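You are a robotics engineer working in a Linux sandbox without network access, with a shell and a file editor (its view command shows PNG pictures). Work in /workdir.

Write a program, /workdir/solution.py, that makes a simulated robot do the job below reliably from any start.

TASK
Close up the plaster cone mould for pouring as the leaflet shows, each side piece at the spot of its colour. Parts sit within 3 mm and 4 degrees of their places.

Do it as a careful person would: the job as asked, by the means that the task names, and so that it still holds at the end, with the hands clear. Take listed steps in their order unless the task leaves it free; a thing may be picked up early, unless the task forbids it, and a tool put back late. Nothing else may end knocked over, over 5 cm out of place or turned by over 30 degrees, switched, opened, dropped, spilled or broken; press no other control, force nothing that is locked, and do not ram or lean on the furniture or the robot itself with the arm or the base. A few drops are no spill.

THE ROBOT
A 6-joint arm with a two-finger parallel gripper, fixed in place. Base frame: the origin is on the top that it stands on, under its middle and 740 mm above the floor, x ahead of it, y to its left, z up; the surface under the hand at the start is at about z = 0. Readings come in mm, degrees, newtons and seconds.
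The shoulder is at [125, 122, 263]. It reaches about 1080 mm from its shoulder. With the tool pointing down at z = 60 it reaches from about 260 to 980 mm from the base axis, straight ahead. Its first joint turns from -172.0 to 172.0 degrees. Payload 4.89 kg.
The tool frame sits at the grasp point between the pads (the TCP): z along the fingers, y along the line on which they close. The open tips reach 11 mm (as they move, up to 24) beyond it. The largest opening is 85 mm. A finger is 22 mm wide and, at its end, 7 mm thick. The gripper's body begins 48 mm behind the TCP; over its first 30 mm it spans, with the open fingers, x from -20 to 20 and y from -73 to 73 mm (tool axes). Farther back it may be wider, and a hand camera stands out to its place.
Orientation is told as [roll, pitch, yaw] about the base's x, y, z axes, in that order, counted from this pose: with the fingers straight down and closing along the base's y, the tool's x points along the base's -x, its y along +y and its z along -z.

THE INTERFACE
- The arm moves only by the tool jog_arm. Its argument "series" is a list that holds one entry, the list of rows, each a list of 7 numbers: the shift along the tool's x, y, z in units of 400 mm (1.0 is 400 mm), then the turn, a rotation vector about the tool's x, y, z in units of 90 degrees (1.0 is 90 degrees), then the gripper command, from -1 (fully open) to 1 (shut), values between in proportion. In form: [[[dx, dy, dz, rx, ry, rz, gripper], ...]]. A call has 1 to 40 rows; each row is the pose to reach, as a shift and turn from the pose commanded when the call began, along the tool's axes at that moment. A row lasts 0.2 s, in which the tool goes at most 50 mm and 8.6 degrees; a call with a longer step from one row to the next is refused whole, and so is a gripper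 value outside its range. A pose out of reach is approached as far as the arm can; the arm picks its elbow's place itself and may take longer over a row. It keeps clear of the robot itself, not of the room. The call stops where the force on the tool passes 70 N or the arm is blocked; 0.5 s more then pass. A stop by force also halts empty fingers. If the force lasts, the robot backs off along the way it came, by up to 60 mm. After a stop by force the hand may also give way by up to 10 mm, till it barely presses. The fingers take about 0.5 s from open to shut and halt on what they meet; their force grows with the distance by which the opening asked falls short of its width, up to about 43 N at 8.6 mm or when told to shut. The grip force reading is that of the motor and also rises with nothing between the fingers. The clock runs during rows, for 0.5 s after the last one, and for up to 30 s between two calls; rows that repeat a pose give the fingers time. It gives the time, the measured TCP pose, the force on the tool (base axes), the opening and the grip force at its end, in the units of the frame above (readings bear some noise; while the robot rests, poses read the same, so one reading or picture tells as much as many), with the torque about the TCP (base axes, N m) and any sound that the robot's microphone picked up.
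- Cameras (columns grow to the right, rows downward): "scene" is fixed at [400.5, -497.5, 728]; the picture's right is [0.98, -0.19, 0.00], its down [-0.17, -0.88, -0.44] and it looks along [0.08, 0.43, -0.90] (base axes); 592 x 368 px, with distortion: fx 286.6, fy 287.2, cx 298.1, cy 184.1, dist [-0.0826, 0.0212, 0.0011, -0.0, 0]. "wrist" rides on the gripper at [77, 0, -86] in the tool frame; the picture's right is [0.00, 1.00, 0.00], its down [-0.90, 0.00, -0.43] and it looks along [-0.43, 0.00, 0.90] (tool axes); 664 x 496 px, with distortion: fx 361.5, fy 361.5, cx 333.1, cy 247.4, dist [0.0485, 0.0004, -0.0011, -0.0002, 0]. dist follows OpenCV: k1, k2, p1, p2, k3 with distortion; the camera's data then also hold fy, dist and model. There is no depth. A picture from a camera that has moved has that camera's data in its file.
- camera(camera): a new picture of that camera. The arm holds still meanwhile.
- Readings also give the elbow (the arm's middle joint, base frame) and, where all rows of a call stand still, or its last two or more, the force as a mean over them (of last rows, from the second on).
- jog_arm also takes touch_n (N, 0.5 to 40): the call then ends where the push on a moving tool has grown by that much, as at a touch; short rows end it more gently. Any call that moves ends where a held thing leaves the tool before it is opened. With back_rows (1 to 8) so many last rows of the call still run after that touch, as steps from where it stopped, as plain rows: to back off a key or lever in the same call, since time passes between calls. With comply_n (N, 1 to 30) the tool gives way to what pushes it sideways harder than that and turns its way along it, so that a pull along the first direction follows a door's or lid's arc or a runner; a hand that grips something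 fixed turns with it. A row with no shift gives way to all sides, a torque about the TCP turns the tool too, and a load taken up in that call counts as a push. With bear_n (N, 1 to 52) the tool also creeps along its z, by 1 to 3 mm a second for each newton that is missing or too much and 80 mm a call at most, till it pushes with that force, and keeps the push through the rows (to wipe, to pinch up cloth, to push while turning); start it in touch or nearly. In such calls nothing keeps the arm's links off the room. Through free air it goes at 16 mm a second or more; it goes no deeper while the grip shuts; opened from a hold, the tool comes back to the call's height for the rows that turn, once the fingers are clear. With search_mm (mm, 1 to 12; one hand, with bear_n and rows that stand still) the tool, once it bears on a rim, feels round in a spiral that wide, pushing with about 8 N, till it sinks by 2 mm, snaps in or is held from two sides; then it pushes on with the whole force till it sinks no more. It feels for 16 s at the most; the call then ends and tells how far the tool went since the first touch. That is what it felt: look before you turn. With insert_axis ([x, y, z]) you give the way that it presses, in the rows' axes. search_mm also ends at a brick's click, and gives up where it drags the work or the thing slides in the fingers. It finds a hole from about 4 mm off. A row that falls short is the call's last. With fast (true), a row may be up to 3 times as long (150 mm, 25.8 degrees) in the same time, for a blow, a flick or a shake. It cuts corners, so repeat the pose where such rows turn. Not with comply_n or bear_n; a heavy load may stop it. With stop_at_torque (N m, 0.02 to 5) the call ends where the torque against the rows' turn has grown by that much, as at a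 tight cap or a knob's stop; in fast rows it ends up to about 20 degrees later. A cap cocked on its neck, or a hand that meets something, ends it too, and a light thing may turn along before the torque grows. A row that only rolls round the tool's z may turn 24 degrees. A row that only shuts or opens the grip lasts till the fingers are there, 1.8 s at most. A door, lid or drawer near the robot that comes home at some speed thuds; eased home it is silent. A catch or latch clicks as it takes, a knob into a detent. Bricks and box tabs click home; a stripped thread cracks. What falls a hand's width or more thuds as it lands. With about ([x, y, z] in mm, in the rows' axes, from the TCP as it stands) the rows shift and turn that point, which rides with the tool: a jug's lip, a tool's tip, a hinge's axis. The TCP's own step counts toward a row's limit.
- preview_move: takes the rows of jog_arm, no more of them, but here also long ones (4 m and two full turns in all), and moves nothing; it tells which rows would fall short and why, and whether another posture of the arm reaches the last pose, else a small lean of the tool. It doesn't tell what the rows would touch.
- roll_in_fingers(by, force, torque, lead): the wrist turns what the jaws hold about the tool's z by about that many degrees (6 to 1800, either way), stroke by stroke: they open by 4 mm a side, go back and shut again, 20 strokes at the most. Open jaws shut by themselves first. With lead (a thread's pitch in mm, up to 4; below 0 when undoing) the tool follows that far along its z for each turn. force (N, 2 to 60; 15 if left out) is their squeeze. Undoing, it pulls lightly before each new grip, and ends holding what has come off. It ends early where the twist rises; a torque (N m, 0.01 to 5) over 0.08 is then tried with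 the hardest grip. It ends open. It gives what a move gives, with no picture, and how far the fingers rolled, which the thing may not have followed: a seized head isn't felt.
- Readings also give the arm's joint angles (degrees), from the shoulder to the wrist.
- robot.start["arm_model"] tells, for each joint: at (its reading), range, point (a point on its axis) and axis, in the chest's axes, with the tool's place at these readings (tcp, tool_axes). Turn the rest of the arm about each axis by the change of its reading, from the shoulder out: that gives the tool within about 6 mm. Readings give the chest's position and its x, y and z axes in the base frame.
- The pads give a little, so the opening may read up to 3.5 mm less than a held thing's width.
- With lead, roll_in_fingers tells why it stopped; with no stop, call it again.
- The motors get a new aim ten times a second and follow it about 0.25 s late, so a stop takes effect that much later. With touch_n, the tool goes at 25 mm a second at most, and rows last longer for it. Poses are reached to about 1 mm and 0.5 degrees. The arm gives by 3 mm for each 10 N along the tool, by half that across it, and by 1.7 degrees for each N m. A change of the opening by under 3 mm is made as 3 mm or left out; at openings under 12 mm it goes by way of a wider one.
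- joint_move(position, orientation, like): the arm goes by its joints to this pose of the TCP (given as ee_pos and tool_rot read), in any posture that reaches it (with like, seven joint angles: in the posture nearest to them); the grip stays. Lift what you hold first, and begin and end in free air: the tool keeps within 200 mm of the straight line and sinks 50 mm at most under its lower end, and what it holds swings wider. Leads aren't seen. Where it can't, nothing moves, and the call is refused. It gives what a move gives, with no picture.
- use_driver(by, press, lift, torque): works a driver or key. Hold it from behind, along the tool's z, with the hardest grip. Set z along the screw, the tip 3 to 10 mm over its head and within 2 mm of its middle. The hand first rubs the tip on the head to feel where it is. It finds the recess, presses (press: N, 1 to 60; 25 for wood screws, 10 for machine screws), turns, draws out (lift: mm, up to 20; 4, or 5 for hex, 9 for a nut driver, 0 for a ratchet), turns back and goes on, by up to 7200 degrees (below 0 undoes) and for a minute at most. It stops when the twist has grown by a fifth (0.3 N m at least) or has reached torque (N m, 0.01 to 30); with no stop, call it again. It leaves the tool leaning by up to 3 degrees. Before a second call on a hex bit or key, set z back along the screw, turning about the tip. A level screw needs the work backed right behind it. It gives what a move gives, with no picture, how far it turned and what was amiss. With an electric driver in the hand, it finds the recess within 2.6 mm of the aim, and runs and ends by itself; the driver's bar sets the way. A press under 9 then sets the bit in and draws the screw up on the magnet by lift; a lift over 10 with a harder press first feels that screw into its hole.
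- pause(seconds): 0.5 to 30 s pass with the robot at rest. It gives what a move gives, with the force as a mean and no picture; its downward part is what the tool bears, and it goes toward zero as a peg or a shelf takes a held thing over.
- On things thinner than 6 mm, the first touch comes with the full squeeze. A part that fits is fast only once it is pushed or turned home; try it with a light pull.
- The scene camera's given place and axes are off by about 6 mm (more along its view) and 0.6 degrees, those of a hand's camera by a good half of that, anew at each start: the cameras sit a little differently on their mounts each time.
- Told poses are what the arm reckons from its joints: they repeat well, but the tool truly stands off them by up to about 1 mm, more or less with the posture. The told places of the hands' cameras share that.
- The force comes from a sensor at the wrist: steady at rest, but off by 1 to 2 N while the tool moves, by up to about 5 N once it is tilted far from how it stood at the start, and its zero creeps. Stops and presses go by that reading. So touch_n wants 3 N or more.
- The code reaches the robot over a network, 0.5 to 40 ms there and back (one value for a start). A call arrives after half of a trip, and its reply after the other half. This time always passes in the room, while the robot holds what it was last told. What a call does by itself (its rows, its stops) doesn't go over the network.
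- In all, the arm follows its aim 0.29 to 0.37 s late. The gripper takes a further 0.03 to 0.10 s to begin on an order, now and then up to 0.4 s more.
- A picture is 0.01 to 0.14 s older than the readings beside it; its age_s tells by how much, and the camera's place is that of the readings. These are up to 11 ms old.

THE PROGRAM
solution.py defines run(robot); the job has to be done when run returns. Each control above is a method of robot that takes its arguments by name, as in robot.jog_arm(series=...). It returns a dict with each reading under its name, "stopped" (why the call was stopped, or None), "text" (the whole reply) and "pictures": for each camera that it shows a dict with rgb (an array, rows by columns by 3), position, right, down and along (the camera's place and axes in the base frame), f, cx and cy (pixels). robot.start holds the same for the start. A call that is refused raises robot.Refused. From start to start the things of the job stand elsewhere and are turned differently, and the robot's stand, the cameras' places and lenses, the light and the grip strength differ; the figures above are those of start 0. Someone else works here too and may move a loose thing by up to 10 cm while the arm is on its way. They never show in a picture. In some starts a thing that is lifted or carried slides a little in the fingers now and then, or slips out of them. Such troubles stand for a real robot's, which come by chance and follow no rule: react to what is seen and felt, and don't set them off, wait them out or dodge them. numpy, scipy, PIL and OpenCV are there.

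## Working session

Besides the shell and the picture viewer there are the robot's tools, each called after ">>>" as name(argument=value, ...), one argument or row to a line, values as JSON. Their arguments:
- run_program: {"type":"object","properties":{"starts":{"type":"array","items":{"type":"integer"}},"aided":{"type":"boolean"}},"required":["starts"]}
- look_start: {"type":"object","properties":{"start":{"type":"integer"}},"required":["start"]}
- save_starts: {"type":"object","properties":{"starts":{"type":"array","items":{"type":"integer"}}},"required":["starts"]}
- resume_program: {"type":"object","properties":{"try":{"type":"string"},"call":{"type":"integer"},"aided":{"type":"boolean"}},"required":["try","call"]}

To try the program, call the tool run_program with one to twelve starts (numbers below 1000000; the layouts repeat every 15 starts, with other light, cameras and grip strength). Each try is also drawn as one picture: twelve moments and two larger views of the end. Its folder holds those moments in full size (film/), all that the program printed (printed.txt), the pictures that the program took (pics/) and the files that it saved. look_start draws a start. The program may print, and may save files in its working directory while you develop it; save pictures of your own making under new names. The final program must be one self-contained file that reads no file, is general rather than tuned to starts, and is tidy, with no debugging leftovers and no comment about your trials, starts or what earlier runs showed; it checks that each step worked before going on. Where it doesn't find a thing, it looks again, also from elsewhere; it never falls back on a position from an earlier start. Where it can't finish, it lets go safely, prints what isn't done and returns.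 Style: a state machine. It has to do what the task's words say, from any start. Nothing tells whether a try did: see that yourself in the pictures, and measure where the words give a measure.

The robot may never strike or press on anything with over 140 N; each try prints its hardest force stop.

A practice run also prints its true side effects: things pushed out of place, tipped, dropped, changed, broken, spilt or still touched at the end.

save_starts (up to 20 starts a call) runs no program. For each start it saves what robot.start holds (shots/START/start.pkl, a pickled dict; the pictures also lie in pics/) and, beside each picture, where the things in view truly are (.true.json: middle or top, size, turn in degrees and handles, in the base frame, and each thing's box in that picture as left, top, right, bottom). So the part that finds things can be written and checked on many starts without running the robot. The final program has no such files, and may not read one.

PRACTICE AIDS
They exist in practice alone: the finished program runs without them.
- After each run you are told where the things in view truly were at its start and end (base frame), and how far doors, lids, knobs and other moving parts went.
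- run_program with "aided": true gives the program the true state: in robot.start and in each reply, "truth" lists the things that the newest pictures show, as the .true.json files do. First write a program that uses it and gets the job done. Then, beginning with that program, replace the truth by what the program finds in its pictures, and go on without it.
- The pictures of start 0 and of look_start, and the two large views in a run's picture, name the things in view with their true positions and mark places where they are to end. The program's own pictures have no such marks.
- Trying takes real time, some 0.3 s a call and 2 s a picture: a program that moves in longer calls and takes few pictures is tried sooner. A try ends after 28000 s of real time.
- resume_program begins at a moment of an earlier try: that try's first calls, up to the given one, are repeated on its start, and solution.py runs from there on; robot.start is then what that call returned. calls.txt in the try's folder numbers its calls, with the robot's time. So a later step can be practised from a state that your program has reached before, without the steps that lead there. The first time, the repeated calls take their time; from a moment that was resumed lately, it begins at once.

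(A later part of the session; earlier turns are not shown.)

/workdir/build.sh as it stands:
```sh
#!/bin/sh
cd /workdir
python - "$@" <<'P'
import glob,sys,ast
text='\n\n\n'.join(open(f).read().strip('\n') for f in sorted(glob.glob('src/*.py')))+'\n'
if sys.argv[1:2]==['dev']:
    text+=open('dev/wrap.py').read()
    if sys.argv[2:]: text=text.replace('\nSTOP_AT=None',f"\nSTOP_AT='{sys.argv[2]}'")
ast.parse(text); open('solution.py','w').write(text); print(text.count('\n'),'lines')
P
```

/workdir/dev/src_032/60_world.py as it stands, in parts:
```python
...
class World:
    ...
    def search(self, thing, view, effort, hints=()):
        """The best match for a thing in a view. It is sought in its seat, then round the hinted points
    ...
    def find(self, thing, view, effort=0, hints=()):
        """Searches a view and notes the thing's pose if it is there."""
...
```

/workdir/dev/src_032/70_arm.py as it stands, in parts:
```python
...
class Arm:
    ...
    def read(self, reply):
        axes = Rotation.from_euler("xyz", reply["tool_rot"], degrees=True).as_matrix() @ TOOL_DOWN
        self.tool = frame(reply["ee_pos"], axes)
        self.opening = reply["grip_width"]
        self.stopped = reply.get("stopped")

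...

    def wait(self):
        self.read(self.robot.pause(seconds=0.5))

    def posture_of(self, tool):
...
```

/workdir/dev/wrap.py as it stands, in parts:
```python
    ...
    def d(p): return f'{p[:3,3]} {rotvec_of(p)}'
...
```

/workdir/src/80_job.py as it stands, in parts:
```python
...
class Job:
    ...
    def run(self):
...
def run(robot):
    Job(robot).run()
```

```bash
cd /workdir && python - <<'E'
import glob,re
for f in sorted(glob.glob('runs/03[2345]*/log.txt')):
    st=None; run=f.split('/')[-2]
    for l in open(f):
        m=re.search(r'\] ([A-Z_]+) (.*) cpu',l)
        if m: st=m[1]
        m=re.search(r'measure (.*) n(\d) ([\d.]+) sh ([\d.]+)',l)
        if m and st=='INSPECT' and float(m[4])>.3 and float(m[3])<.55: print(run[-3:],l[:110].rstrip(), l[l.find('true'):].strip())
        m=re.search(r'align ([\d.]+) sh',l)
        if m and float(m[1])<.45: print(run[-3:],l[:150].rstrip())
E
```

```text
228 [112   220s]    measure red piece n1 0.11 sh 0.47 moved [-12.2 151.5  27.5]  true [343.0, 41.0, 48.0] -135.0 0 true [343.0, 41.0, 48.0] -135.0 0
229 [283   407s]    measure green piece n1 0.10 sh 0.52 moved [163.3  70.3  14.5]  true [306.0, -443.0, 48.0] -128 true [306.0, -443.0, 48.0] -128.0 0
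234 [116   231s]    measure red piece n1 0.04 sh 0.94 moved [232.8  62.4  27.9]  true [273.0, -418.0, 48.0] -104.0 true [273.0, -418.0, 48.0] -104.0 0
235 [ 60   147s]    measure tip insert n1 0.09 sh 0.89 moved [-40.6 190.6  20.6]  true [621.0, -421.0, 12.0] -30.0 true [621.0, -421.0, 12.0] -30.0 0
237 [ 91   172s]    measure red piece n1 0.19 sh 0.55 moved [ 138.1 -191.    27.8]  true [248.0, -214.0, 48.0] 65. true [248.0, -214.0, 48.0] 65.0 0
242 [274   341s]    measure hoop n1 0.32 sh 0.56 moved [124.3 -29.8   3.8]  true [423.0, -425.0, 9.0] 96.0 0 true [423.0, -425.0, 9.0] 96.0 0
245 [189   276s]    measure yellow piece n1 0.08 sh 0.77 moved [-164.6 -119.6   13.3]  true [614.0, -237.0, 48.0] true [614.0, -237.0, 48.0] -120.0 0
245 [233   330s]    measure tip insert n2 0.53 sh 0.31 moved [-0.2  0.  -0. ] off [-0.7  0.1  0. ] [-0.  -0.  45.2 true [454.0, -379.0, 32.0] -124.0 0
245 [392   514s]    measure funnel n1 0.05 sh 1.00 moved [-123.6  -24.5  101.1]  true [610.0, -364.0, 17.0] -7.0 6 true [610.0, -364.0, 17.0] -7.0 68
245 [393   515s]    measure funnel n1 0.05 sh 1.00 moved [-123.6  -24.5  101.1]  true [610.0, -364.0, 17.0] -7.0 6 true [610.0, -364.0, 17.0] -7.0 68
247 [ 45   120s]    measure tip insert n1 0.07 sh 0.84 moved [  49.  -136.    19.4]  true [487.0, -129.0, 12.0] -1 true [487.0, -129.0, 12.0] -152.0 0
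249 [ 93   180s]    measure red piece n1 0.11 sh 0.63 moved [232.3  61.5  28.6]  true [337.0, -263.0, 48.0] -101.0 true [337.0, -263.0, 48.0] -101.0 0
250 [136   230s]    measure blue piece n1 0.07 sh 0.83 moved [-145.7  127.4   13.6]  true [643.0, -454.0, 48.0] -1 true [643.0, -454.0, 48.0] -144.0 0
251 [221   304s]    measure yellow piece n1 0.10 sh 1.00 moved [-96.3 -36.5  28.2]  true [556.0, -271.0, 48.0] -17 true [556.0, -271.0, 48.0] -177.0 0
252 [105   197s]    measure red piece n1 0.14 sh 0.94 moved [ 132.5 -144.3   12.9]  true [326.0, -233.0, 48.0] 77. true [326.0, -233.0, 48.0] 77.0 0
252 [308   422s]    measure hoop n1 0.31 sh 0.41 moved [ 188.4 -107.3   64.7]  true [277.0, -286.0, 9.0] 165.0 0 true [277.0, -286.0, 9.0] 165.0 0
254 [143   284s]    measure red piece n1 0.03 sh 1.00 moved [125.3 -44.6  27.2]  true [328.0, -288.0, 48.0] 171.0 true [328.0, -288.0, 48.0] 171.0 0
254 [251   402s]    measure yellow piece n1 0.12 sh 0.96 moved [-126.9 -145.1   28.1]  true [629.0, -232.0, 48.0] true [629.0, -232.0, 48.0] -44.0 0
255 [324   410s]    measure cover n1 0.18 sh 1.00 moved [-164.8  -29.9   84.6]  true [620.0, -375.0, 18.0] -135.0 true [620.0, -375.0, 18.0] -135.0 0
258 [307   387s]    measure cover n1 0.21 sh 0.88 moved [  19.5 -195.   114.6]  true [274.0, 498.0, 18.0] -78.0 0 true [274.0, 498.0, 18.0] -78.0 0
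259 [ 65   144s]    measure tip insert n1 0.08 sh 0.89 moved [ 89.3 149.   20.6]  true [330.0, -472.0, 12.0] 98.0 true [330.0, -472.0, 12.0] 98.0 0
259 [394   491s]    measure cover n1 0.16 sh 0.79 moved [-190.7  -27.3  115.7]  true [645.0, -347.0, 18.0] 130.0 0 true [645.0, -347.0, 18.0] 130.0 0
261 [ 98   166s]    align 0.08 sh 0.83 foot moved [0. 0. 0.] [0. 0. 0.] part off [ 0.7  0.2 13.1] [ 0.  -0.4 -0.1]
267 [139   209s]    measure blue piece n1 0.06 sh 1.00 moved [-174.   -65.1   28.2]  true [652.0, -399.0, 48.0] -9 true [652.0, -399.0, 48.0] -9.0 0
268 [187   279s]    measure yellow piece n1 0.07 sh 0.69 moved [  -6.4 -165.1   27.1]  true [300.0, 620.0, 48.0] - true [300.0, 620.0, 48.0] -143.0 0
276 [125   215s]    measure red piece n1 0.06 sh 0.98 moved [  34.3 -171.5   28.7]  true [472.0, 116.0, 48.0] -176 true [472.0, 116.0, 48.0] -176.0 0
277 [190   272s]    measure yellow piece n1 0.06 sh 0.68 moved [ -90.5 -146.3   28.3]  true [608.0, -192.0, 48.0] true [608.0, -192.0, 48.0] 34.0 0
```

```bash
cd /workdir && python - <<'E'
p='src/70_arm.py'; s=open(p).read()
s=s.replace('''    def wait(self):
        self.read''','''    def wait(self):
        """Renews the readings with the arm at rest."""
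        self.read''')
open(p,'w').write(s)
E
./build.sh && cp -r src dev/src_035 && python dev/unused.py; awk 'length>120' solution.py | wc -l; grep -n -i "truth\|pickle\|open(\|probe\|debug\|TODO\|import " solution.py; grep -n "print(" solution.py; python -m pyflakes solution.py 2>&1 | head; python -m pycodestyle --max-line-length=120 solution.py 2>&1 | head -5; md5sum solution.py
```

```text
1961 lines
def survey
def make_room
def inspect
def choose
def locate
def plan
def recover
def tidy
0
7:import collections
8:import enum
9:import functools
10:import heapq
11:import itertools
12:import math
14:import cv2
15:import numpy as np
16:from scipy import ndimage
17:from scipy.spatial import ConvexHull, cKDTree
18:from scipy.spatial.transform import Rotation
1636:                print(f"{state.name.lower()}: {trouble}")
1642:        print(f"Not done: {', '.join(missing)} not in place." if missing else "The mould is closed.")
1646:        print(f"Giving up: {reason}.")
1784:        print(f"plan: no way is found to take the {part.name}")
python3.13: No module named pyflakes
python3.13: No module named pycodestyle
e187a8d304f3d465c745567d28b77d07  solution.py
```

>>> run_program(
  starts=[1000,1001,1002,1003,1004,1005,1006,1007,1008,1009,1010,1011],
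)

```text
start 1000: the program ran to its end; ended at 566 s after 431 calls; force stops 0; side effects: none; picture: runs/036_start1000/film.png
truly, at the start (base frame, mm): mould foot middle [510.0, -300.0, 18.0], turned 74.0 degrees; mould tip insert middle [551.0, -492.0, 12.0], turned -29.0 degrees; red spotted mould piece middle [343.0, -276.0, 48.0], turned 37.0 degrees; blue spotted mould piece middle [659.0, -460.0, 48.0], turned -124.0 degrees; yellow spotted mould piece middle [669.0, -221.0, 48.0], turned -121.0 degrees; green spotted mould piece middle [465.0, -451.0, 48.0], turned -11.0 degrees; mould hoop middle [101.0, -331.0, 9.0], turned -62.0 degrees; mould cover middle [889.0, -231.0, 18.0], turned 66.0 degrees; pouring funnel middle [856.0, -406.0, 31.0], turned 82.0 degrees; leaflet middle [463.0, -54.0, 133.0], turned 5.0 degrees
truly, at the end (base frame, mm): mould foot middle [510.0, -300.0, 18.0], turned 74.0 degrees; red spotted mould piece middle [498.0, -273.0, 76.0], turned 74.0 degrees; blue spotted mould piece middle [484.0, -319.0, 76.0], turned 74.0 degrees; yellow spotted mould piece middle [528.0, -332.0, 76.0], turned 73.0 degrees; green spotted mould piece middle [541.0, -286.0, 76.0], turned 74.0 degrees; mould hoop middle [510.0, -301.0, 87.0], turned 74.0 degrees; mould cover middle [510.0, -301.0, 135.0], turned 46.0 degrees; pouring funnel middle [510.0, -302.0, 158.0], turned 64.0 degrees; leaflet middle [463.0, -50.0, 133.0], turned 5.0 degrees
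carry: stopped in row 3: the held thing left the tool; the commanded pose is now the measured one
pick: the yellow piece is not where it was
The mould is closed.

start 1001: the program ran to its end; ended at 601 s after 444 calls; force stops 0; side effects: none; picture: runs/036_start1001/film.png
truly, at the start (base frame, mm): mould foot middle [437.0, -337.0, 18.0], turned -173.0 degrees; mould tip insert middle [740.0, -204.0, 12.0], turned 72.0 degrees; red spotted mould piece middle [397.0, -161.0, 48.0], turned 114.0 degrees; blue spotted mould piece middle [525.0, -171.0, 48.0], turned -144.0 degrees; yellow spotted mould piece middle [726.0, -79.0, 48.0], turned 145.0 degrees; green spotted mould piece middle [226.0, -226.0, 48.0], turned -84.0 degrees; mould hoop middle [150.0, -379.0, 9.0], turned -49.0 degrees; mould cover middle [858.0, -205.0, 18.0], turned 141.0 degrees; pouring funnel middle [633.0, -345.0, 31.0], turned -108.0 degrees; plaster cone cast middle [870.0, 40.0, 49.0], turned 0.0 degrees; plaster cone cast middle [970.0, 90.0, 49.0], turned 0.0 degrees; leaflet middle [450.0, 15.0, 133.0], turned -7.0 degrees
truly, at the end (base frame, mm): mould foot middle [437.0, -337.0, 18.0], turned -173.0 degrees; red spotted mould piece middle [417.0, -360.0, 76.0], turned -172.0 degrees; blue spotted mould piece middle [465.0, -353.0, 76.0], turned -172.0 degrees; yellow spotted mould piece middle [459.0, -308.0, 76.0], turned -173.0 degrees; green spotted mould piece middle [411.0, -315.0, 76.0], turned -172.0 degrees; mould hoop middle [437.0, -338.0, 87.0], turned 8.0 degrees; mould cover middle [438.0, -338.0, 135.0], turned 107.0 degrees; pouring funnel middle [438.0, -338.0, 158.0], turned -131.0 degrees; leaflet middle [451.0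, 16.0, 133.0], turned -8.0 degrees
pick: the blue piece is not where it was
The mould is closed.

start 1002: the program ran to its end; ended at 526 s after 406 calls; force stops 0; side effects: none; picture: runs/036_start1002/film.png
truly, at the start (base frame, mm): mould foot middle [484.0, -378.0, 18.0], turned 179.0 degrees; mould tip insert middle [447.0, -242.0, 12.0], turned 129.0 degrees; red spotted mould piece middle [323.0, -206.0, 48.0], turned 67.0 degrees; blue spotted mould piece middle [682.0, -333.0, 48.0], turned -13.0 degrees; yellow spotted mould piece middle [735.0, -106.0, 48.0], turned 156.0 degrees; green spotted mould piece middle [279.0, -381.0, 48.0], turned -56.0 degrees; mould hoop middle [106.0, -311.0, 9.0], turned 159.0 degrees; mould cover middle [914.0, -382.0, 18.0], turned 166.0 degrees; pouring funnel middle [707.0, -457.0, 31.0], turned -153.0 degrees; leaflet middle [459.0, -13.0, 133.0], turned 1.0 degrees; drilled block middle [770.0, -385.0, 16.0], turned 0.0 degrees
truly, at the end (base frame, mm): mould foot middle [484.0, -378.0, 18.0], turned 179.0 degrees; red spotted mould piece middle [461.0, -397.0, 76.0], turned 179.0 degrees; blue spotted mould piece middle [508.0, -399.0, 76.0], turned 179.0 degrees; yellow spotted mould piece middle [509.0, -353.0, 76.0], turned 179.0 degrees; green spotted mould piece middle [461.0, -352.0, 76.0], turned 179.0 degrees; mould hoop middle [483.0, -379.0, 87.0], turned 179.0 degrees; mould cover middle [483.0, -378.0, 135.0], turned 140.0 degrees; pouring funnel middle [482.0, -379.0, 158.0], turned -169.0 degrees; leaflet middle [459.0, -13.0, 133.0], turned 1.0 degrees
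The mould is closed.

start 1003: the program ran to its end; ended at 636 s after 433 calls; force stops 0; side effects: none; picture: runs/036_start1003/film.png
truly, at the start (base frame, mm): mould foot middle [271.0, 472.0, 18.0], turned 101.0 degrees; mould tip insert middle [427.0, 518.0, 12.0], turned 20.0 degrees; red spotted mould piece middle [232.0, 265.0, 48.0], turned 177.0 degrees; blue spotted mould piece middle [307.0, 664.0, 48.0], turned 36.0 degrees; yellow spotted mould piece middle [226.0, 637.0, 48.0], turned -83.0 degrees; green spotted mould piece middle [336.0, 244.0, 48.0], turned 33.0 degrees; mould hoop middle [357.0, 45.0, 9.0], turned 71.0 degrees; mould cover middle [185.0, 800.0, 18.0], turned -99.0 degrees; pouring funnel middle [442.0, 702.0, 17.0], turned -178.0 degrees; leaflet middle [-4.0, 454.0, 133.0], turned 107.0 degrees
truly, at the end (base frame, mm): mould foot middle [271.0, 472.0, 18.0], turned 101.0 degrees; red spotted mould piece middle [247.0, 491.0, 76.0], turned 101.0 degrees; blue spotted mould piece middle [256.0, 443.0, 76.0], turned 101.0 degrees; yellow spotted mould piece middle [301.0, 452.0, 76.0], turned 102.0 degrees; green spotted mould piece middle [292.0, 500.0, 76.0], turned 101.0 degrees; mould hoop middle [271.0, 472.0, 87.0], turned 101.0 degrees; mould cover middle [270.0, 472.0, 135.0], turned -117.0 degrees; pouring funnel middle [270.0, 473.0, 158.0], turned -159.0 degrees; leaflet middle [-4.0, 454.0, 133.0], turned 107.0 degrees
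The mould is closed.

start 1004: the program ran to its end; ended at 520 s after 415 calls; force stops 0; side effects: none; picture: runs/036_start1004/film.png
truly, at the start (base frame, mm): mould foot middle [476.0, -355.0, 18.0], turned 94.0 degrees; mould tip insert middle [241.0, -408.0, 12.0], turned -4.0 degrees; red spotted mould piece middle [274.0, -262.0, 48.0], turned -129.0 degrees; blue spotted mould piece middle [627.0, -353.0, 48.0], turned -137.0 degrees; yellow spotted mould piece middle [650.0, -205.0, 48.0], turned -54.0 degrees; green spotted mould piece middle [313.0, -418.0, 48.0], turned 63.0 degrees; mould hoop middle [102.0, -355.0, 9.0], turned -145.0 degrees; mould cover middle [889.0, -336.0, 18.0], turned -42.0 degrees; pouring funnel middle [741.0, -263.0, 31.0], turned -134.0 degrees; plaster cone cast middle [870.0, -10.0, 49.0], turned 0.0 degrees; plaster cone cast middle [970.0, 40.0, 49.0], turned 0.0 degrees; leaflet middle [454.0, -32.0, 133.0], turned 7.0 degrees
truly, at the end (base frame, mm): mould foot middle [476.0, -355.0, 18.0], turned 94.0 degrees; red spotted mould piece middle [455.0, -333.0, 76.0], turned 94.0 degrees; blue spotted mould piece middle [458.0, -382.0, 76.0], turned 94.0 degrees; yellow spotted mould piece middle [504.0, -379.0, 76.0], turned 94.0 degrees; green spotted mould piece middle [501.0, -330.0, 76.0], turned 94.0 degrees; mould hoop middle [476.0, -355.0, 87.0], turned -86.0 degrees; mould cover middle [476.0, -355.0, 135.0], turned -71.0 degrees; pouring funnel middle [476.0, -355.0, 158.0], turned -161.0 degrees; leaflet middle [453.0, -30.0, 133.0], turned 7.0 degrees
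pick: the blue piece is not where it was
The mould is closed.

start 1005: the program ran to its end; ended at 499 s after 396 calls; force stops 0; side effects: none; picture: runs/036_start1005/film.png
truly, at the start (base frame, mm): mould foot middle [436.0, -413.0, 18.0], turned -173.0 degrees; mould tip insert middle [771.0, -205.0, 12.0], turned -60.0 degrees; red spotted mould piece middle [269.0, -304.0, 48.0], turned -79.0 degrees; blue spotted mould piece middle [596.0, -445.0, 48.0], turned -45.0 degrees; yellow spotted mould piece middle [690.0, -259.0, 48.0], turned -152.0 degrees; green spotted mould piece middle [290.0, -435.0, 48.0], turned -153.0 degrees; mould hoop middle [91.0, -403.0, 9.0], turned -49.0 degrees; mould cover middle [926.0, -334.0, 18.0], turned -109.0 degrees; pouring funnel middle [602.0, -262.0, 31.0], turned 98.0 degrees; leaflet middle [437.0, -30.0, 133.0], turned 8.0 degrees
truly, at the end (base frame, mm): mould foot middle [436.0, -413.0, 18.0], turned -173.0 degrees; red spotted mould piece middle [415.0, -435.0, 76.0], turned -174.0 degrees; blue spotted mould piece middle [464.0, -430.0, 76.0], turned -173.0 degrees; yellow spotted mould piece middle [458.0, -384.0, 76.0], turned -173.0 degrees; green spotted mould piece middle [410.0, -390.0, 76.0], turned -173.0 degrees; mould hoop middle [436.0, -413.0, 87.0], turned 7.0 degrees; mould cover middle [436.0, -413.0, 135.0], turned -146.0 degrees; pouring funnel middle [436.0, -413.0, 158.0], turned 76.0 degrees; leaflet middle [437.0, -26.0, 133.0], turned 8.0 degrees
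The mould is closed.

start 1006: the program ran to its end; ended at 510 s after 405 calls; force stops 0; side effects: none; picture: runs/036_start1006/film.png
truly, at the start (base frame, mm): mould foot middle [532.0, 31.0, 18.0], turned -60.0 degrees; mould tip insert middle [759.0, 231.0, 12.0], turned 133.0 degrees; red spotted mould piece middle [355.0, -22.0, 48.0], turned 95.0 degrees; blue spotted mould piece middle [715.0, 102.0, 48.0], turned 80.0 degrees; yellow spotted mould piece middle [572.0, 258.0, 48.0], turned 122.0 degrees; green spotted mould piece middle [523.0, -179.0, 48.0], turned 72.0 degrees; mould hoop middle [302.0, -191.0, 9.0], turned 4.0 degrees; mould cover middle [714.0, 331.0, 18.0], turned 6.0 degrees; pouring funnel middle [843.0, 195.0, 31.0], turned 180.0 degrees
truly, at the end (base frame, mm): mould foot middle [532.0, 31.0, 18.0], turned -60.0 degrees; red spotted mould piece middle [560.0, 21.0, 76.0], turned -60.0 degrees; blue spotted mould piece middle [537.0, 64.0, 76.0], turned -60.0 degrees; yellow spotted mould piece middle [497.0, 41.0, 76.0], turned -60.0 degrees; green spotted mould piece middle [521.0, -1.0, 76.0], turned -61.0 degrees; mould hoop middle [532.0, 31.0, 87.0], turned 120.0 degrees; mould cover middle [532.0, 31.0, 135.0], turned -31.0 degrees; pouring funnel middle [533.0, 31.0, 158.0], turned 165.0 degrees; leaflet middle [385.0, 317.0, 133.0], turned 38.0 degrees
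The mould is closed.

start 1007: the program ran to its end; ended at 511 s after 408 calls; force stops 0; side effects: none; picture: runs/036_start1007/film.png
truly, at the start (base frame, mm): mould foot middle [564.0, -454.0, 18.0], turned -88.0 degrees; mould tip insert middle [525.0, -270.0, 12.0], turned -100.0 degrees; red spotted mould piece middle [452.0, -306.0, 48.0], turned 114.0 degrees; blue spotted mould piece middle [645.0, -255.0, 48.0], turned -114.0 degrees; yellow spotted mould piece middle [784.0, -253.0, 48.0], turned 91.0 degrees; green spotted mould piece middle [324.0, -389.0, 48.0], turned 132.0 degrees; mould hoop middle [168.0, -430.0, 9.0], turned 127.0 degrees; mould cover middle [932.0, -220.0, 18.0], turned 73.0 degrees; pouring funnel middle [890.0, -434.0, 31.0], turned 138.0 degrees; leaflet middle [481.0, -34.0, 133.0], turned -9.0 degrees; plaster cone cast middle [870.0, -10.0, 49.0], turned 0.0 degrees
truly, at the end (base frame, mm): mould foot middle [564.0, -454.0, 18.0], turned -88.0 degrees; red spotted mould piece middle [584.0, -476.0, 76.0], turned -88.0 degrees; yellow spotted mould piece middle [537.0, -429.0, 76.0], turned -87.0 degrees; green spotted mould piece middle [539.0, -478.0, 76.0], turned -88.0 degrees; mould hoop middle [564.0, -454.0, 87.0], turned 92.0 degrees; mould cover middle [565.0, -454.0, 135.0], turned 44.0 degrees; pouring funnel middle [564.0, -454.0, 158.0], turned 116.0 degrees; drilled block middle [770.0, -435.0, 16.0], turned 0.0 degrees
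carry: stopped in row 5: the held thing left the tool; the commanded pose is now the measured one
The mould is closed.

start 1008: the program ran to its end; ended at 492 s after 378 calls; force stops 0; side effects: none; picture: runs/036_start1008/film.png
truly, at the start (base frame, mm): mould foot middle [284.0, 296.0, 18.0], turned -84.0 degrees; mould tip insert middle [416.0, 544.0, 12.0], turned 46.0 degrees; red spotted mould piece middle [319.0, 124.0, 48.0], turned -137.0 degrees; blue spotted mould piece middle [310.0, 505.0, 48.0], turned -27.0 degrees; yellow spotted mould piece middle [194.0, 570.0, 48.0], turned -92.0 degrees; green spotted mould piece middle [450.0, 242.0, 48.0], turned 16.0 degrees; mould hoop middle [256.0, -19.0, 9.0], turned 155.0 degrees; mould cover middle [255.0, 760.0, 18.0], turned -51.0 degrees; pouring funnel middle [440.0, 462.0, 31.0], turned -173.0 degrees; drilled block middle [385.0, 670.0, 16.0], turned 90.0 degrees
truly, at the end (base frame, mm): mould foot middle [284.0, 296.0, 18.0], turned -84.0 degrees; red spotted mould piece middle [306.0, 275.0, 76.0], turned -84.0 degrees; blue spotted mould piece middle [302.0, 323.0, 76.0], turned -84.0 degrees; yellow spotted mould piece middle [256.0, 319.0, 76.0], turned -84.0 degrees; green spotted mould piece middle [261.0, 271.0, 76.0], turned -84.0 degrees; mould hoop middle [285.0, 296.0, 87.0], turned -84.0 degrees; mould cover middle [285.0, 296.0, 135.0], turned -93.0 degrees; pouring funnel middle [285.0, 296.0, 158.0], turned 180.0 degrees
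pick: the blue piece is not where it was
The mould is closed.

start 1009: the program ran to its end; ended at 612 s after 477 calls; force stops 0; side effects: none; picture: runs/036_start1009/film.png
truly, at the start (base frame, mm): mould foot middle [455.0, -359.0, 18.0], turned 4.0 degrees; mould tip insert middle [366.0, -508.0, 12.0], turned 97.0 degrees; red spotted mould piece middle [238.0, -258.0, 48.0], turned 56.0 degrees; blue spotted mould piece middle [658.0, -312.0, 48.0], turned -86.0 degrees; yellow spotted mould piece middle [570.0, -203.0, 48.0], turned -91.0 degrees; green spotted mould piece middle [290.0, -424.0, 48.0], turned -149.0 degrees; mould hoop middle [74.0, -414.0, 9.0], turned 68.0 degrees; mould cover middle [826.0, -319.0, 18.0], turned 139.0 degrees; pouring funnel middle [732.0, -136.0, 31.0], turned 9.0 degrees; plaster cone cast middle [870.0, -10.0, 49.0], turned 0.0 degrees; plaster cone cast middle [970.0, 40.0, 49.0], turned 0.0 degrees; leaflet middle [438.0, -44.0, 133.0], turned 6.0 degrees
truly, at the end (base frame, mm): mould foot middle [455.0, -359.0, 18.0], turned 4.0 degrees; red spotted mould piece middle [477.0, -338.0, 76.0], turned 4.0 degrees; blue spotted mould piece middle [429.0, -340.0, 76.0], turned 4.0 degrees; yellow spotted mould piece middle [432.0, -386.0, 76.0], turned 4.0 degrees; green spotted mould piece middle [480.0, -383.0, 76.0], turned 4.0 degrees; mould hoop middle [456.0, -359.0, 87.0], turned -176.0 degrees; mould cover middle [456.0, -359.0, 135.0], turned 109.0 degrees; pouring funnel middle [456.0, -360.0, 158.0], turned -17.0 degrees; leaflet middle [437.0, -44.0, 133.0], turned 6.0 degrees
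carry: stopped in row 4: the held thing left the tool; the commanded pose is now the measured one
The mould is closed.

start 1010: the program ran to its end; ended at 696 s after 560 calls; force stops 0; side effects: none; picture: runs/036_start1010/film.png
truly, at the start (base frame, mm): mould foot middle [454.0, -380.0, 18.0], turned -64.0 degrees; mould tip insert middle [482.0, -204.0, 12.0], turned -106.0 degrees; red spotted mould piece middle [256.0, -241.0, 48.0], turned -60.0 degrees; blue spotted mould piece middle [620.0, -340.0, 48.0], turned 157.0 degrees; yellow spotted mould piece middle [653.0, -248.0, 48.0], turned -129.0 degrees; green spotted mould piece middle [259.0, -448.0, 48.0], turned 166.0 degrees; mould hoop middle [115.0, -341.0, 9.0], turned -67.0 degrees; mould cover middle [661.0, -455.0, 18.0], turned -16.0 degrees; pouring funnel middle [901.0, -343.0, 31.0], turned 22.0 degrees; leaflet middle [528.0, -41.0, 133.0], turned 1.0 degrees; drilled block middle [770.0, -385.0, 16.0], turned 0.0 degrees
truly, at the end (base frame, mm): mould foot middle [454.0, -380.0, 18.0], turned -64.0 degrees; red spotted mould piece middle [481.0, -392.0, 76.0], turned -63.0 degrees; blue spotted mould piece middle [460.0, -348.0, 76.0], turned -63.0 degrees; yellow spotted mould piece middle [419.0, -369.0, 76.0], turned -63.0 degrees; green spotted mould piece middle [441.0, -413.0, 76.0], turned -64.0 degrees; mould hoop middle [453.0, -381.0, 87.0], turned -63.0 degrees; mould cover middle [453.0, -381.0, 135.0], turned -36.0 degrees; pouring funnel middle [453.0, -381.0, 158.0], turned -1.0 degrees
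carry: stopped in row 5: the held thing left the tool; the commanded pose is now the measured one
carry: stopped in row 5: the held thing left the tool; the commanded pose is now the measured one
place: the tip insert does not go home
carry: stopped in row 5: the held thing left the tool; the commanded pose is now the measured one
The mould is closed.

start 1011: the program ran to its end; ended at 615 s after 484 calls; force stops 0; side effects: none; picture: runs/036_start1011/film.png
truly, at the start (base frame, mm): mould foot middle [555.0, -29.0, 18.0], turned 57.0 degrees; mould tip insert middle [641.0, 171.0, 12.0], turned -93.0 degrees; red spotted mould piece middle [343.0, -91.0, 48.0], turned 130.0 degrees; blue spotted mould piece middle [734.0, 96.0, 48.0], turned 2.0 degrees; yellow spotted mould piece middle [616.0, 247.0, 48.0], turned 77.0 degrees; green spotted mould piece middle [465.0, -192.0, 48.0], turned 22.0 degrees; mould hoop middle [297.0, -267.0, 9.0], turned 29.0 degrees; mould cover middle [803.0, 412.0, 18.0], turned 97.0 degrees; pouring funnel middle [906.0, 196.0, 31.0], turned 19.0 degrees
truly, at the end (base frame, mm): mould foot middle [555.0, -29.0, 18.0], turned 57.0 degrees; red spotted mould piece middle [551.0, 1.0, 76.0], turned 57.0 degrees; blue spotted mould piece middle [523.0, -39.0, 76.0], turned 57.0 degrees; yellow spotted mould piece middle [562.0, -65.0, 76.0], turned 57.0 degrees; green spotted mould piece middle [589.0, -24.0, 76.0], turned 57.0 degrees; mould hoop middle [554.0, -29.0, 87.0], turned 57.0 degrees; mould cover middle [554.0, -28.0, 135.0], turned 51.0 degrees; pouring funnel middle [554.0, -28.0, 158.0], turned -18.0 degrees
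carry: the funnel has left the hand
The mould is closed.
```

```bash
cd /workdir && ls runs/036_start1010 runs/036_start1010/pics | head -20; ls runs/036_start1010/pics | wc -l; sed -n 1,8p runs/036_start1010/calls.txt | cut -c1-200; grep -n "left the tool" runs/036_start1010/calls.txt | cut -c1-200; ls runs/036_start1010/pics | tr '\n' ' ' | cut -c1-1800
```

```text
runs/036_start1010:
calls.txt
film
film.png
pics
printed.txt
solution.py

runs/036_start1010/pics:
000_scene.json
000_scene.png
000_wrist.json
000_wrist.png
003_wrist.json
003_wrist.png
006_wrist.json
006_wrist.png
008_wrist.json
008_wrist.png
011_wrist.json
424
1 2.3 s jog_arm
2 4.6 s jog_arm
3 4.6 s camera
4 7.8 s jog_arm
5 7.8 s camera
6 10.9 s jog_arm
7 11.0 s camera
8 13.7 s jog_arm
000_scene.json 000_scene.png 000_wrist.json 000_wrist.png 003_wrist.json 003_wrist.png 006_wrist.json 006_wrist.png 008_wrist.json 008_wrist.png 011_wrist.json 011_wrist.png 016_wrist.json 016_wrist.png 019_wrist.json 019_wrist.png 022_wrist.json 022_wrist.png 025_wrist.json 025_wrist.png 027_wrist.json 027_wrist.png 030_wrist.json 030_wrist.png 034_wrist.json 034_wrist.png 037_wrist.json 037_wrist.png 039_wrist.json 039_wrist.png 042_wrist.json 042_wrist.png 045_wrist.json 045_wrist.png 047_wrist.json 047_wrist.png 050_wrist.json 050_wrist.png 052_wrist.json 052_wrist.png 055_wrist.json 055_wrist.png 057_wrist.json 057_wrist.png 060_wrist.json 060_wrist.png 064_wrist.json 064_wrist.png 066_wrist.json 066_wrist.png 070_wrist.json 070_wrist.png 075_wrist.json 075_wrist.png 077_wrist.json 077_wrist.png 080_wrist.json 080_wrist.png 082_wrist.json 082_wrist.png 085_wrist.json 085_wrist.png 087_wrist.json 087_wrist.png 091_wrist.json 091_wrist.png 093_wrist.json 093_wrist.png 097_wrist.json 097_wrist.png 101_wrist.json 101_wrist.png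 104_wrist.json 104_wrist.png 106_wrist.json 106_wrist.png 108_wrist.json 108_wrist.png 111_wrist.json 111_wrist.png 113_wrist.json 113_wrist.png 118_wrist.json 118_wrist.png 120_wrist.json 120_wrist.png 122_wrist.json 122_wrist.png 125_wrist.json 125_wrist.png 127_wrist.json 127_wrist.png 129_wrist.json 129_wrist.png 131_wrist.json 131_wrist.png 137_wrist.json 137_wrist.png 139_wrist.json 139_wrist.png 146_wrist.json 146_wrist.png 148_wrist.json 148_wrist.png 155_wrist.json 155_wrist.png 157_wrist.json 157_wrist.png 162_wrist.json 162_wrist.png 164_wrist.json 164_wrist.png 168_wrist.json 168_wrist.png 170_wrist.json 170_wrist.png 177_wrist.json 177_wrist.png 179_wrist.json 179_wrist.png 203_wrist.json 203_wrist.png 205_wrist.json 205_wrist.png 20
```

```bash
cd /workdir && cat > dev/sheet.py <<'E'
import sys,glob,cv2,numpy as np
run,a,b=sys.argv[1],int(sys.argv[2]),int(sys.argv[3]); step=int(sys.argv[4]) if sys.argv[4:] else 1
fs=[f for f in sorted(glob.glob(f'/workdir/runs/{run}/pics/*_wrist.png')) if a<=int(f.split('/')[-1][:3])<=b][::step]
ims=[]
for f in fs:
    im=cv2.resize(cv2.imread(f),(266,198),interpolation=cv2.INTER_AREA); cv2.putText(im,f.split('/')[-1][:3],(3,16),0,.55,(0,255,255),2); ims.append(im)
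while len(ims)%6: ims.append(np.zeros_like(ims[0]))
cv2.imwrite('/workdir/dev/img/z.png',np.vstack([np.hstack(ims[i:i+6]) for i in range(0,len(ims),6)])); print(len(fs))
E
python dev/sheet.py 036_start1010 75 250 2
```

```text
25
```

View /workdir/dev/img/z.png

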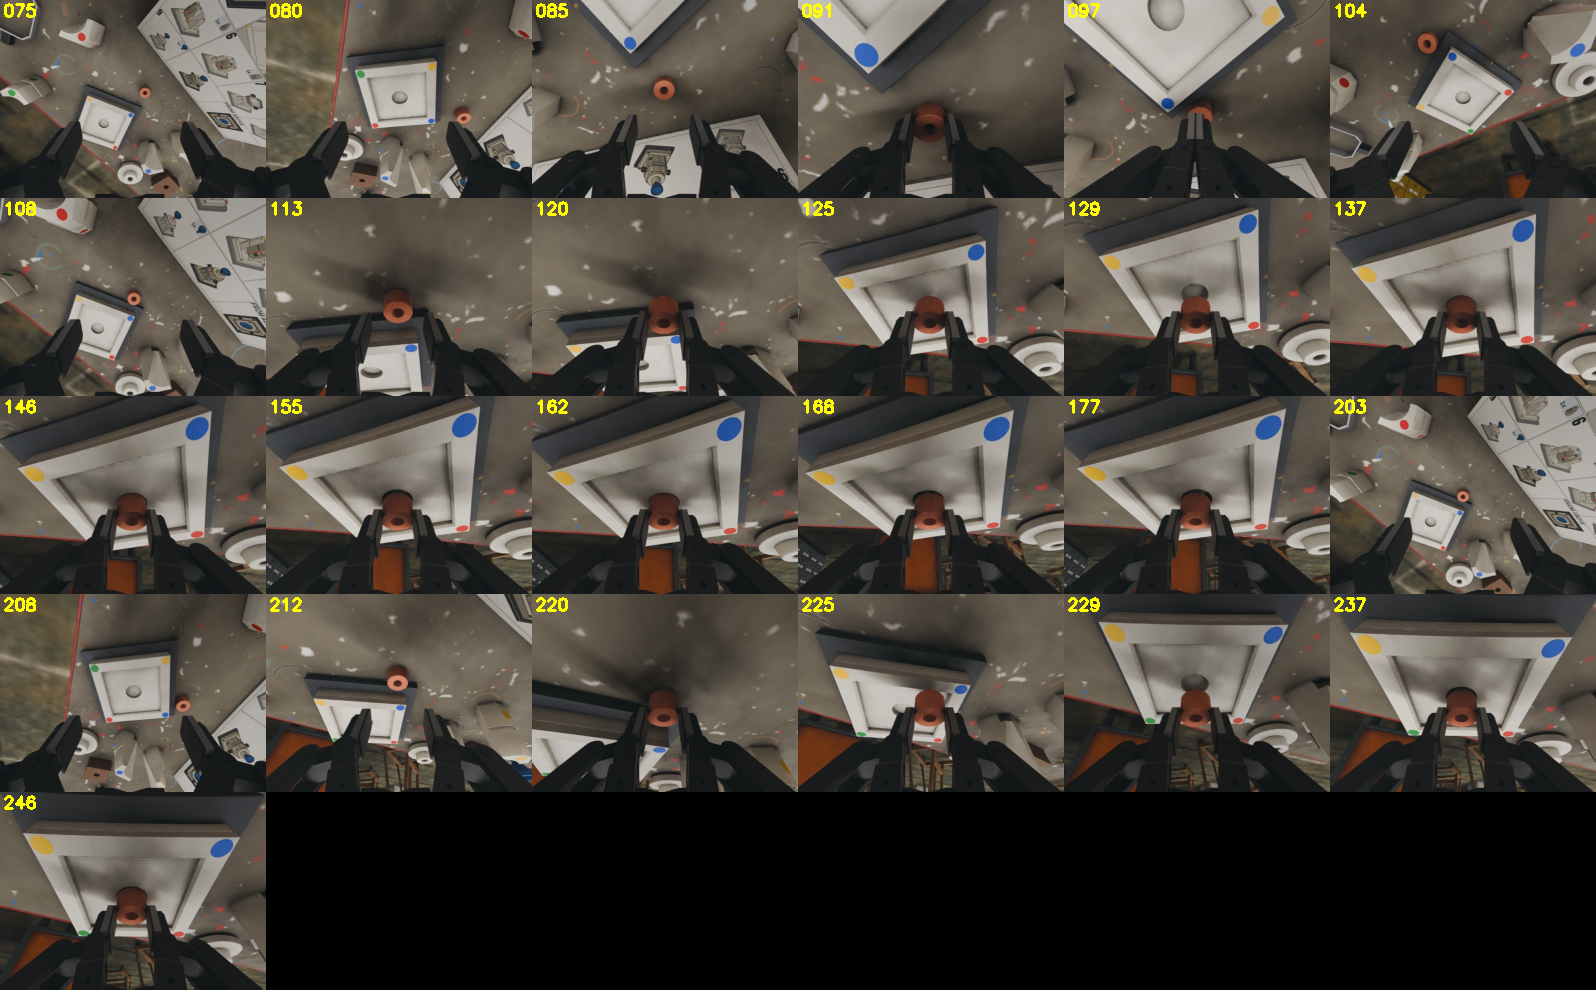

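```bash
cd /workdir && python - <<'E'
import glob,cv2,numpy as np
fs=sorted(glob.glob('runs/036_start1010/pics/*_wrist.png'))
ns=[int(f.split('/')[-1][:3]) for f in fs]
print([n for n in ns if 235<n<300])
pick=[f for f,n in zip(fs,ns) if 246<=n<=262][:6]
ims=[]
for f in pick:
    im=cv2.resize(cv2.imread(f),(498,372),interpolation=cv2.INTER_AREA); cv2.putText(im,f.split('/')[-1][:3],(3,20),0,.7,(0,255,255),2); ims.append(im)
while len(ims)%3: ims.append(np.zeros_like(ims[0]))
cv2.imwrite('dev/img/z.png',np.vstack([np.hstack(ims[i:i+3]) for i in range(0,len(ims),3)]))
E
cp solution.py dev/solution_036.py
```

```text
[237, 239, 246, 248, 254, 256, 262, 267, 269, 271, 273, 276, 280, 282, 284, 286, 288, 290, 292, 295, 297, 299]
```

View /workdir/dev/img/z.png

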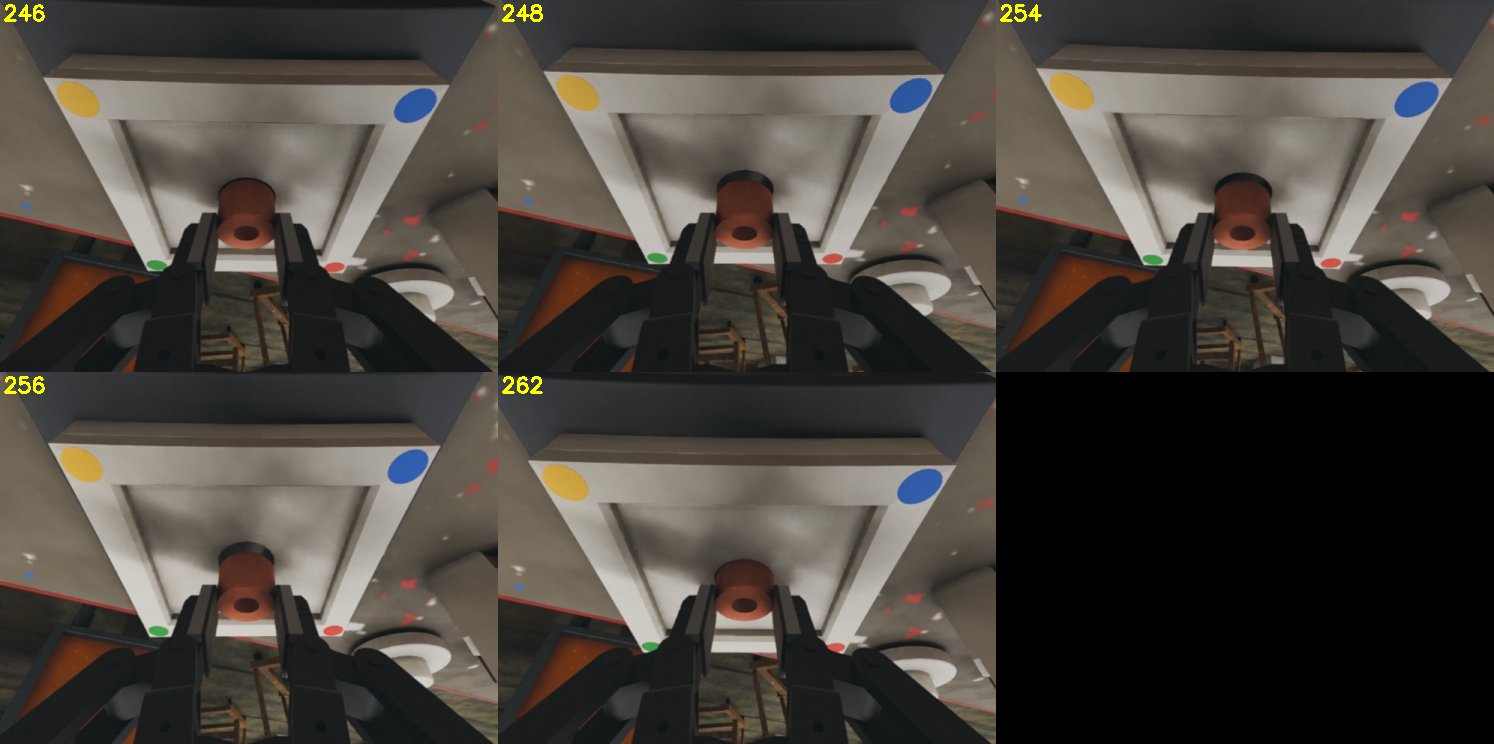

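```bash
cd /workdir && ./build.sh dev && python - <<'E'
import glob,re,collections
C=collections.defaultdict(list)
for f in sorted(glob.glob('runs/03[2345]*/log.txt')):
    txt=open(f).read(); run=f.split('/')[-2][-3:]
    for m in re.finditer(r'\] PLACE (.*) cpu.*\n((?:.*\]   .*\n)*)',txt):
        n=m[2].count('align'); name=m[1].split()[-1]
        C[name].append((n-(3 if name=='piece' else 2),run))
for k,v in C.items(): print(k,len(v),[x for x in v if x[0]>0])
E
```

```text
2046 lines
insert 46 [(2, '235'), (1, '247'), (1, '248'), (1, '251'), (3, '259'), (1, '263'), (1, '265'), (2, '266')]
piece 188 []
hoop 51 []
cover 46 []
funnel 46 []
```

>>> run_program(
  starts=[1010],
  aided=true,
)

```text
start 1010: the program ran to its end; ended at 506 s after 380 calls; force stops 0; side effects: none; picture: runs/037_start1010/film.png
truly, at the start (base frame, mm): mould foot middle [454.0, -380.0, 18.0], turned -64.0 degrees; mould tip insert middle [482.0, -204.0, 12.0], turned -106.0 degrees; red spotted mould piece middle [256.0, -241.0, 48.0], turned -60.0 degrees; blue spotted mould piece middle [620.0, -340.0, 48.0], turned 157.0 degrees; yellow spotted mould piece middle [653.0, -248.0, 48.0], turned -129.0 degrees; green spotted mould piece middle [259.0, -448.0, 48.0], turned 166.0 degrees; mould hoop middle [115.0, -341.0, 9.0], turned -67.0 degrees; mould cover middle [661.0, -455.0, 18.0], turned -16.0 degrees; pouring funnel middle [901.0, -343.0, 31.0], turned 22.0 degrees; leaflet middle [528.0, -41.0, 133.0], turned 1.0 degrees; drilled block middle [770.0, -385.0, 16.0], turned 0.0 degrees
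truly, at the end (base frame, mm): mould foot middle [454.0, -380.0, 18.0], turned -63.0 degrees; red spotted mould piece middle [481.0, -392.0, 76.0], turned -64.0 degrees; blue spotted mould piece middle [460.0, -348.0, 76.0], turned -63.0 degrees; yellow spotted mould piece middle [419.0, -369.0, 76.0], turned -63.0 degrees; green spotted mould piece middle [441.0, -412.0, 76.0], turned -63.0 degrees; mould hoop middle [454.0, -380.0, 87.0], turned -63.0 degrees; mould cover middle [454.0, -380.0, 135.0], turned -22.0 degrees; pouring funnel middle [454.0, -380.0, 158.0], turned -1.0 degrees
pick: the hoop is not where it was
The mould is closed.
```

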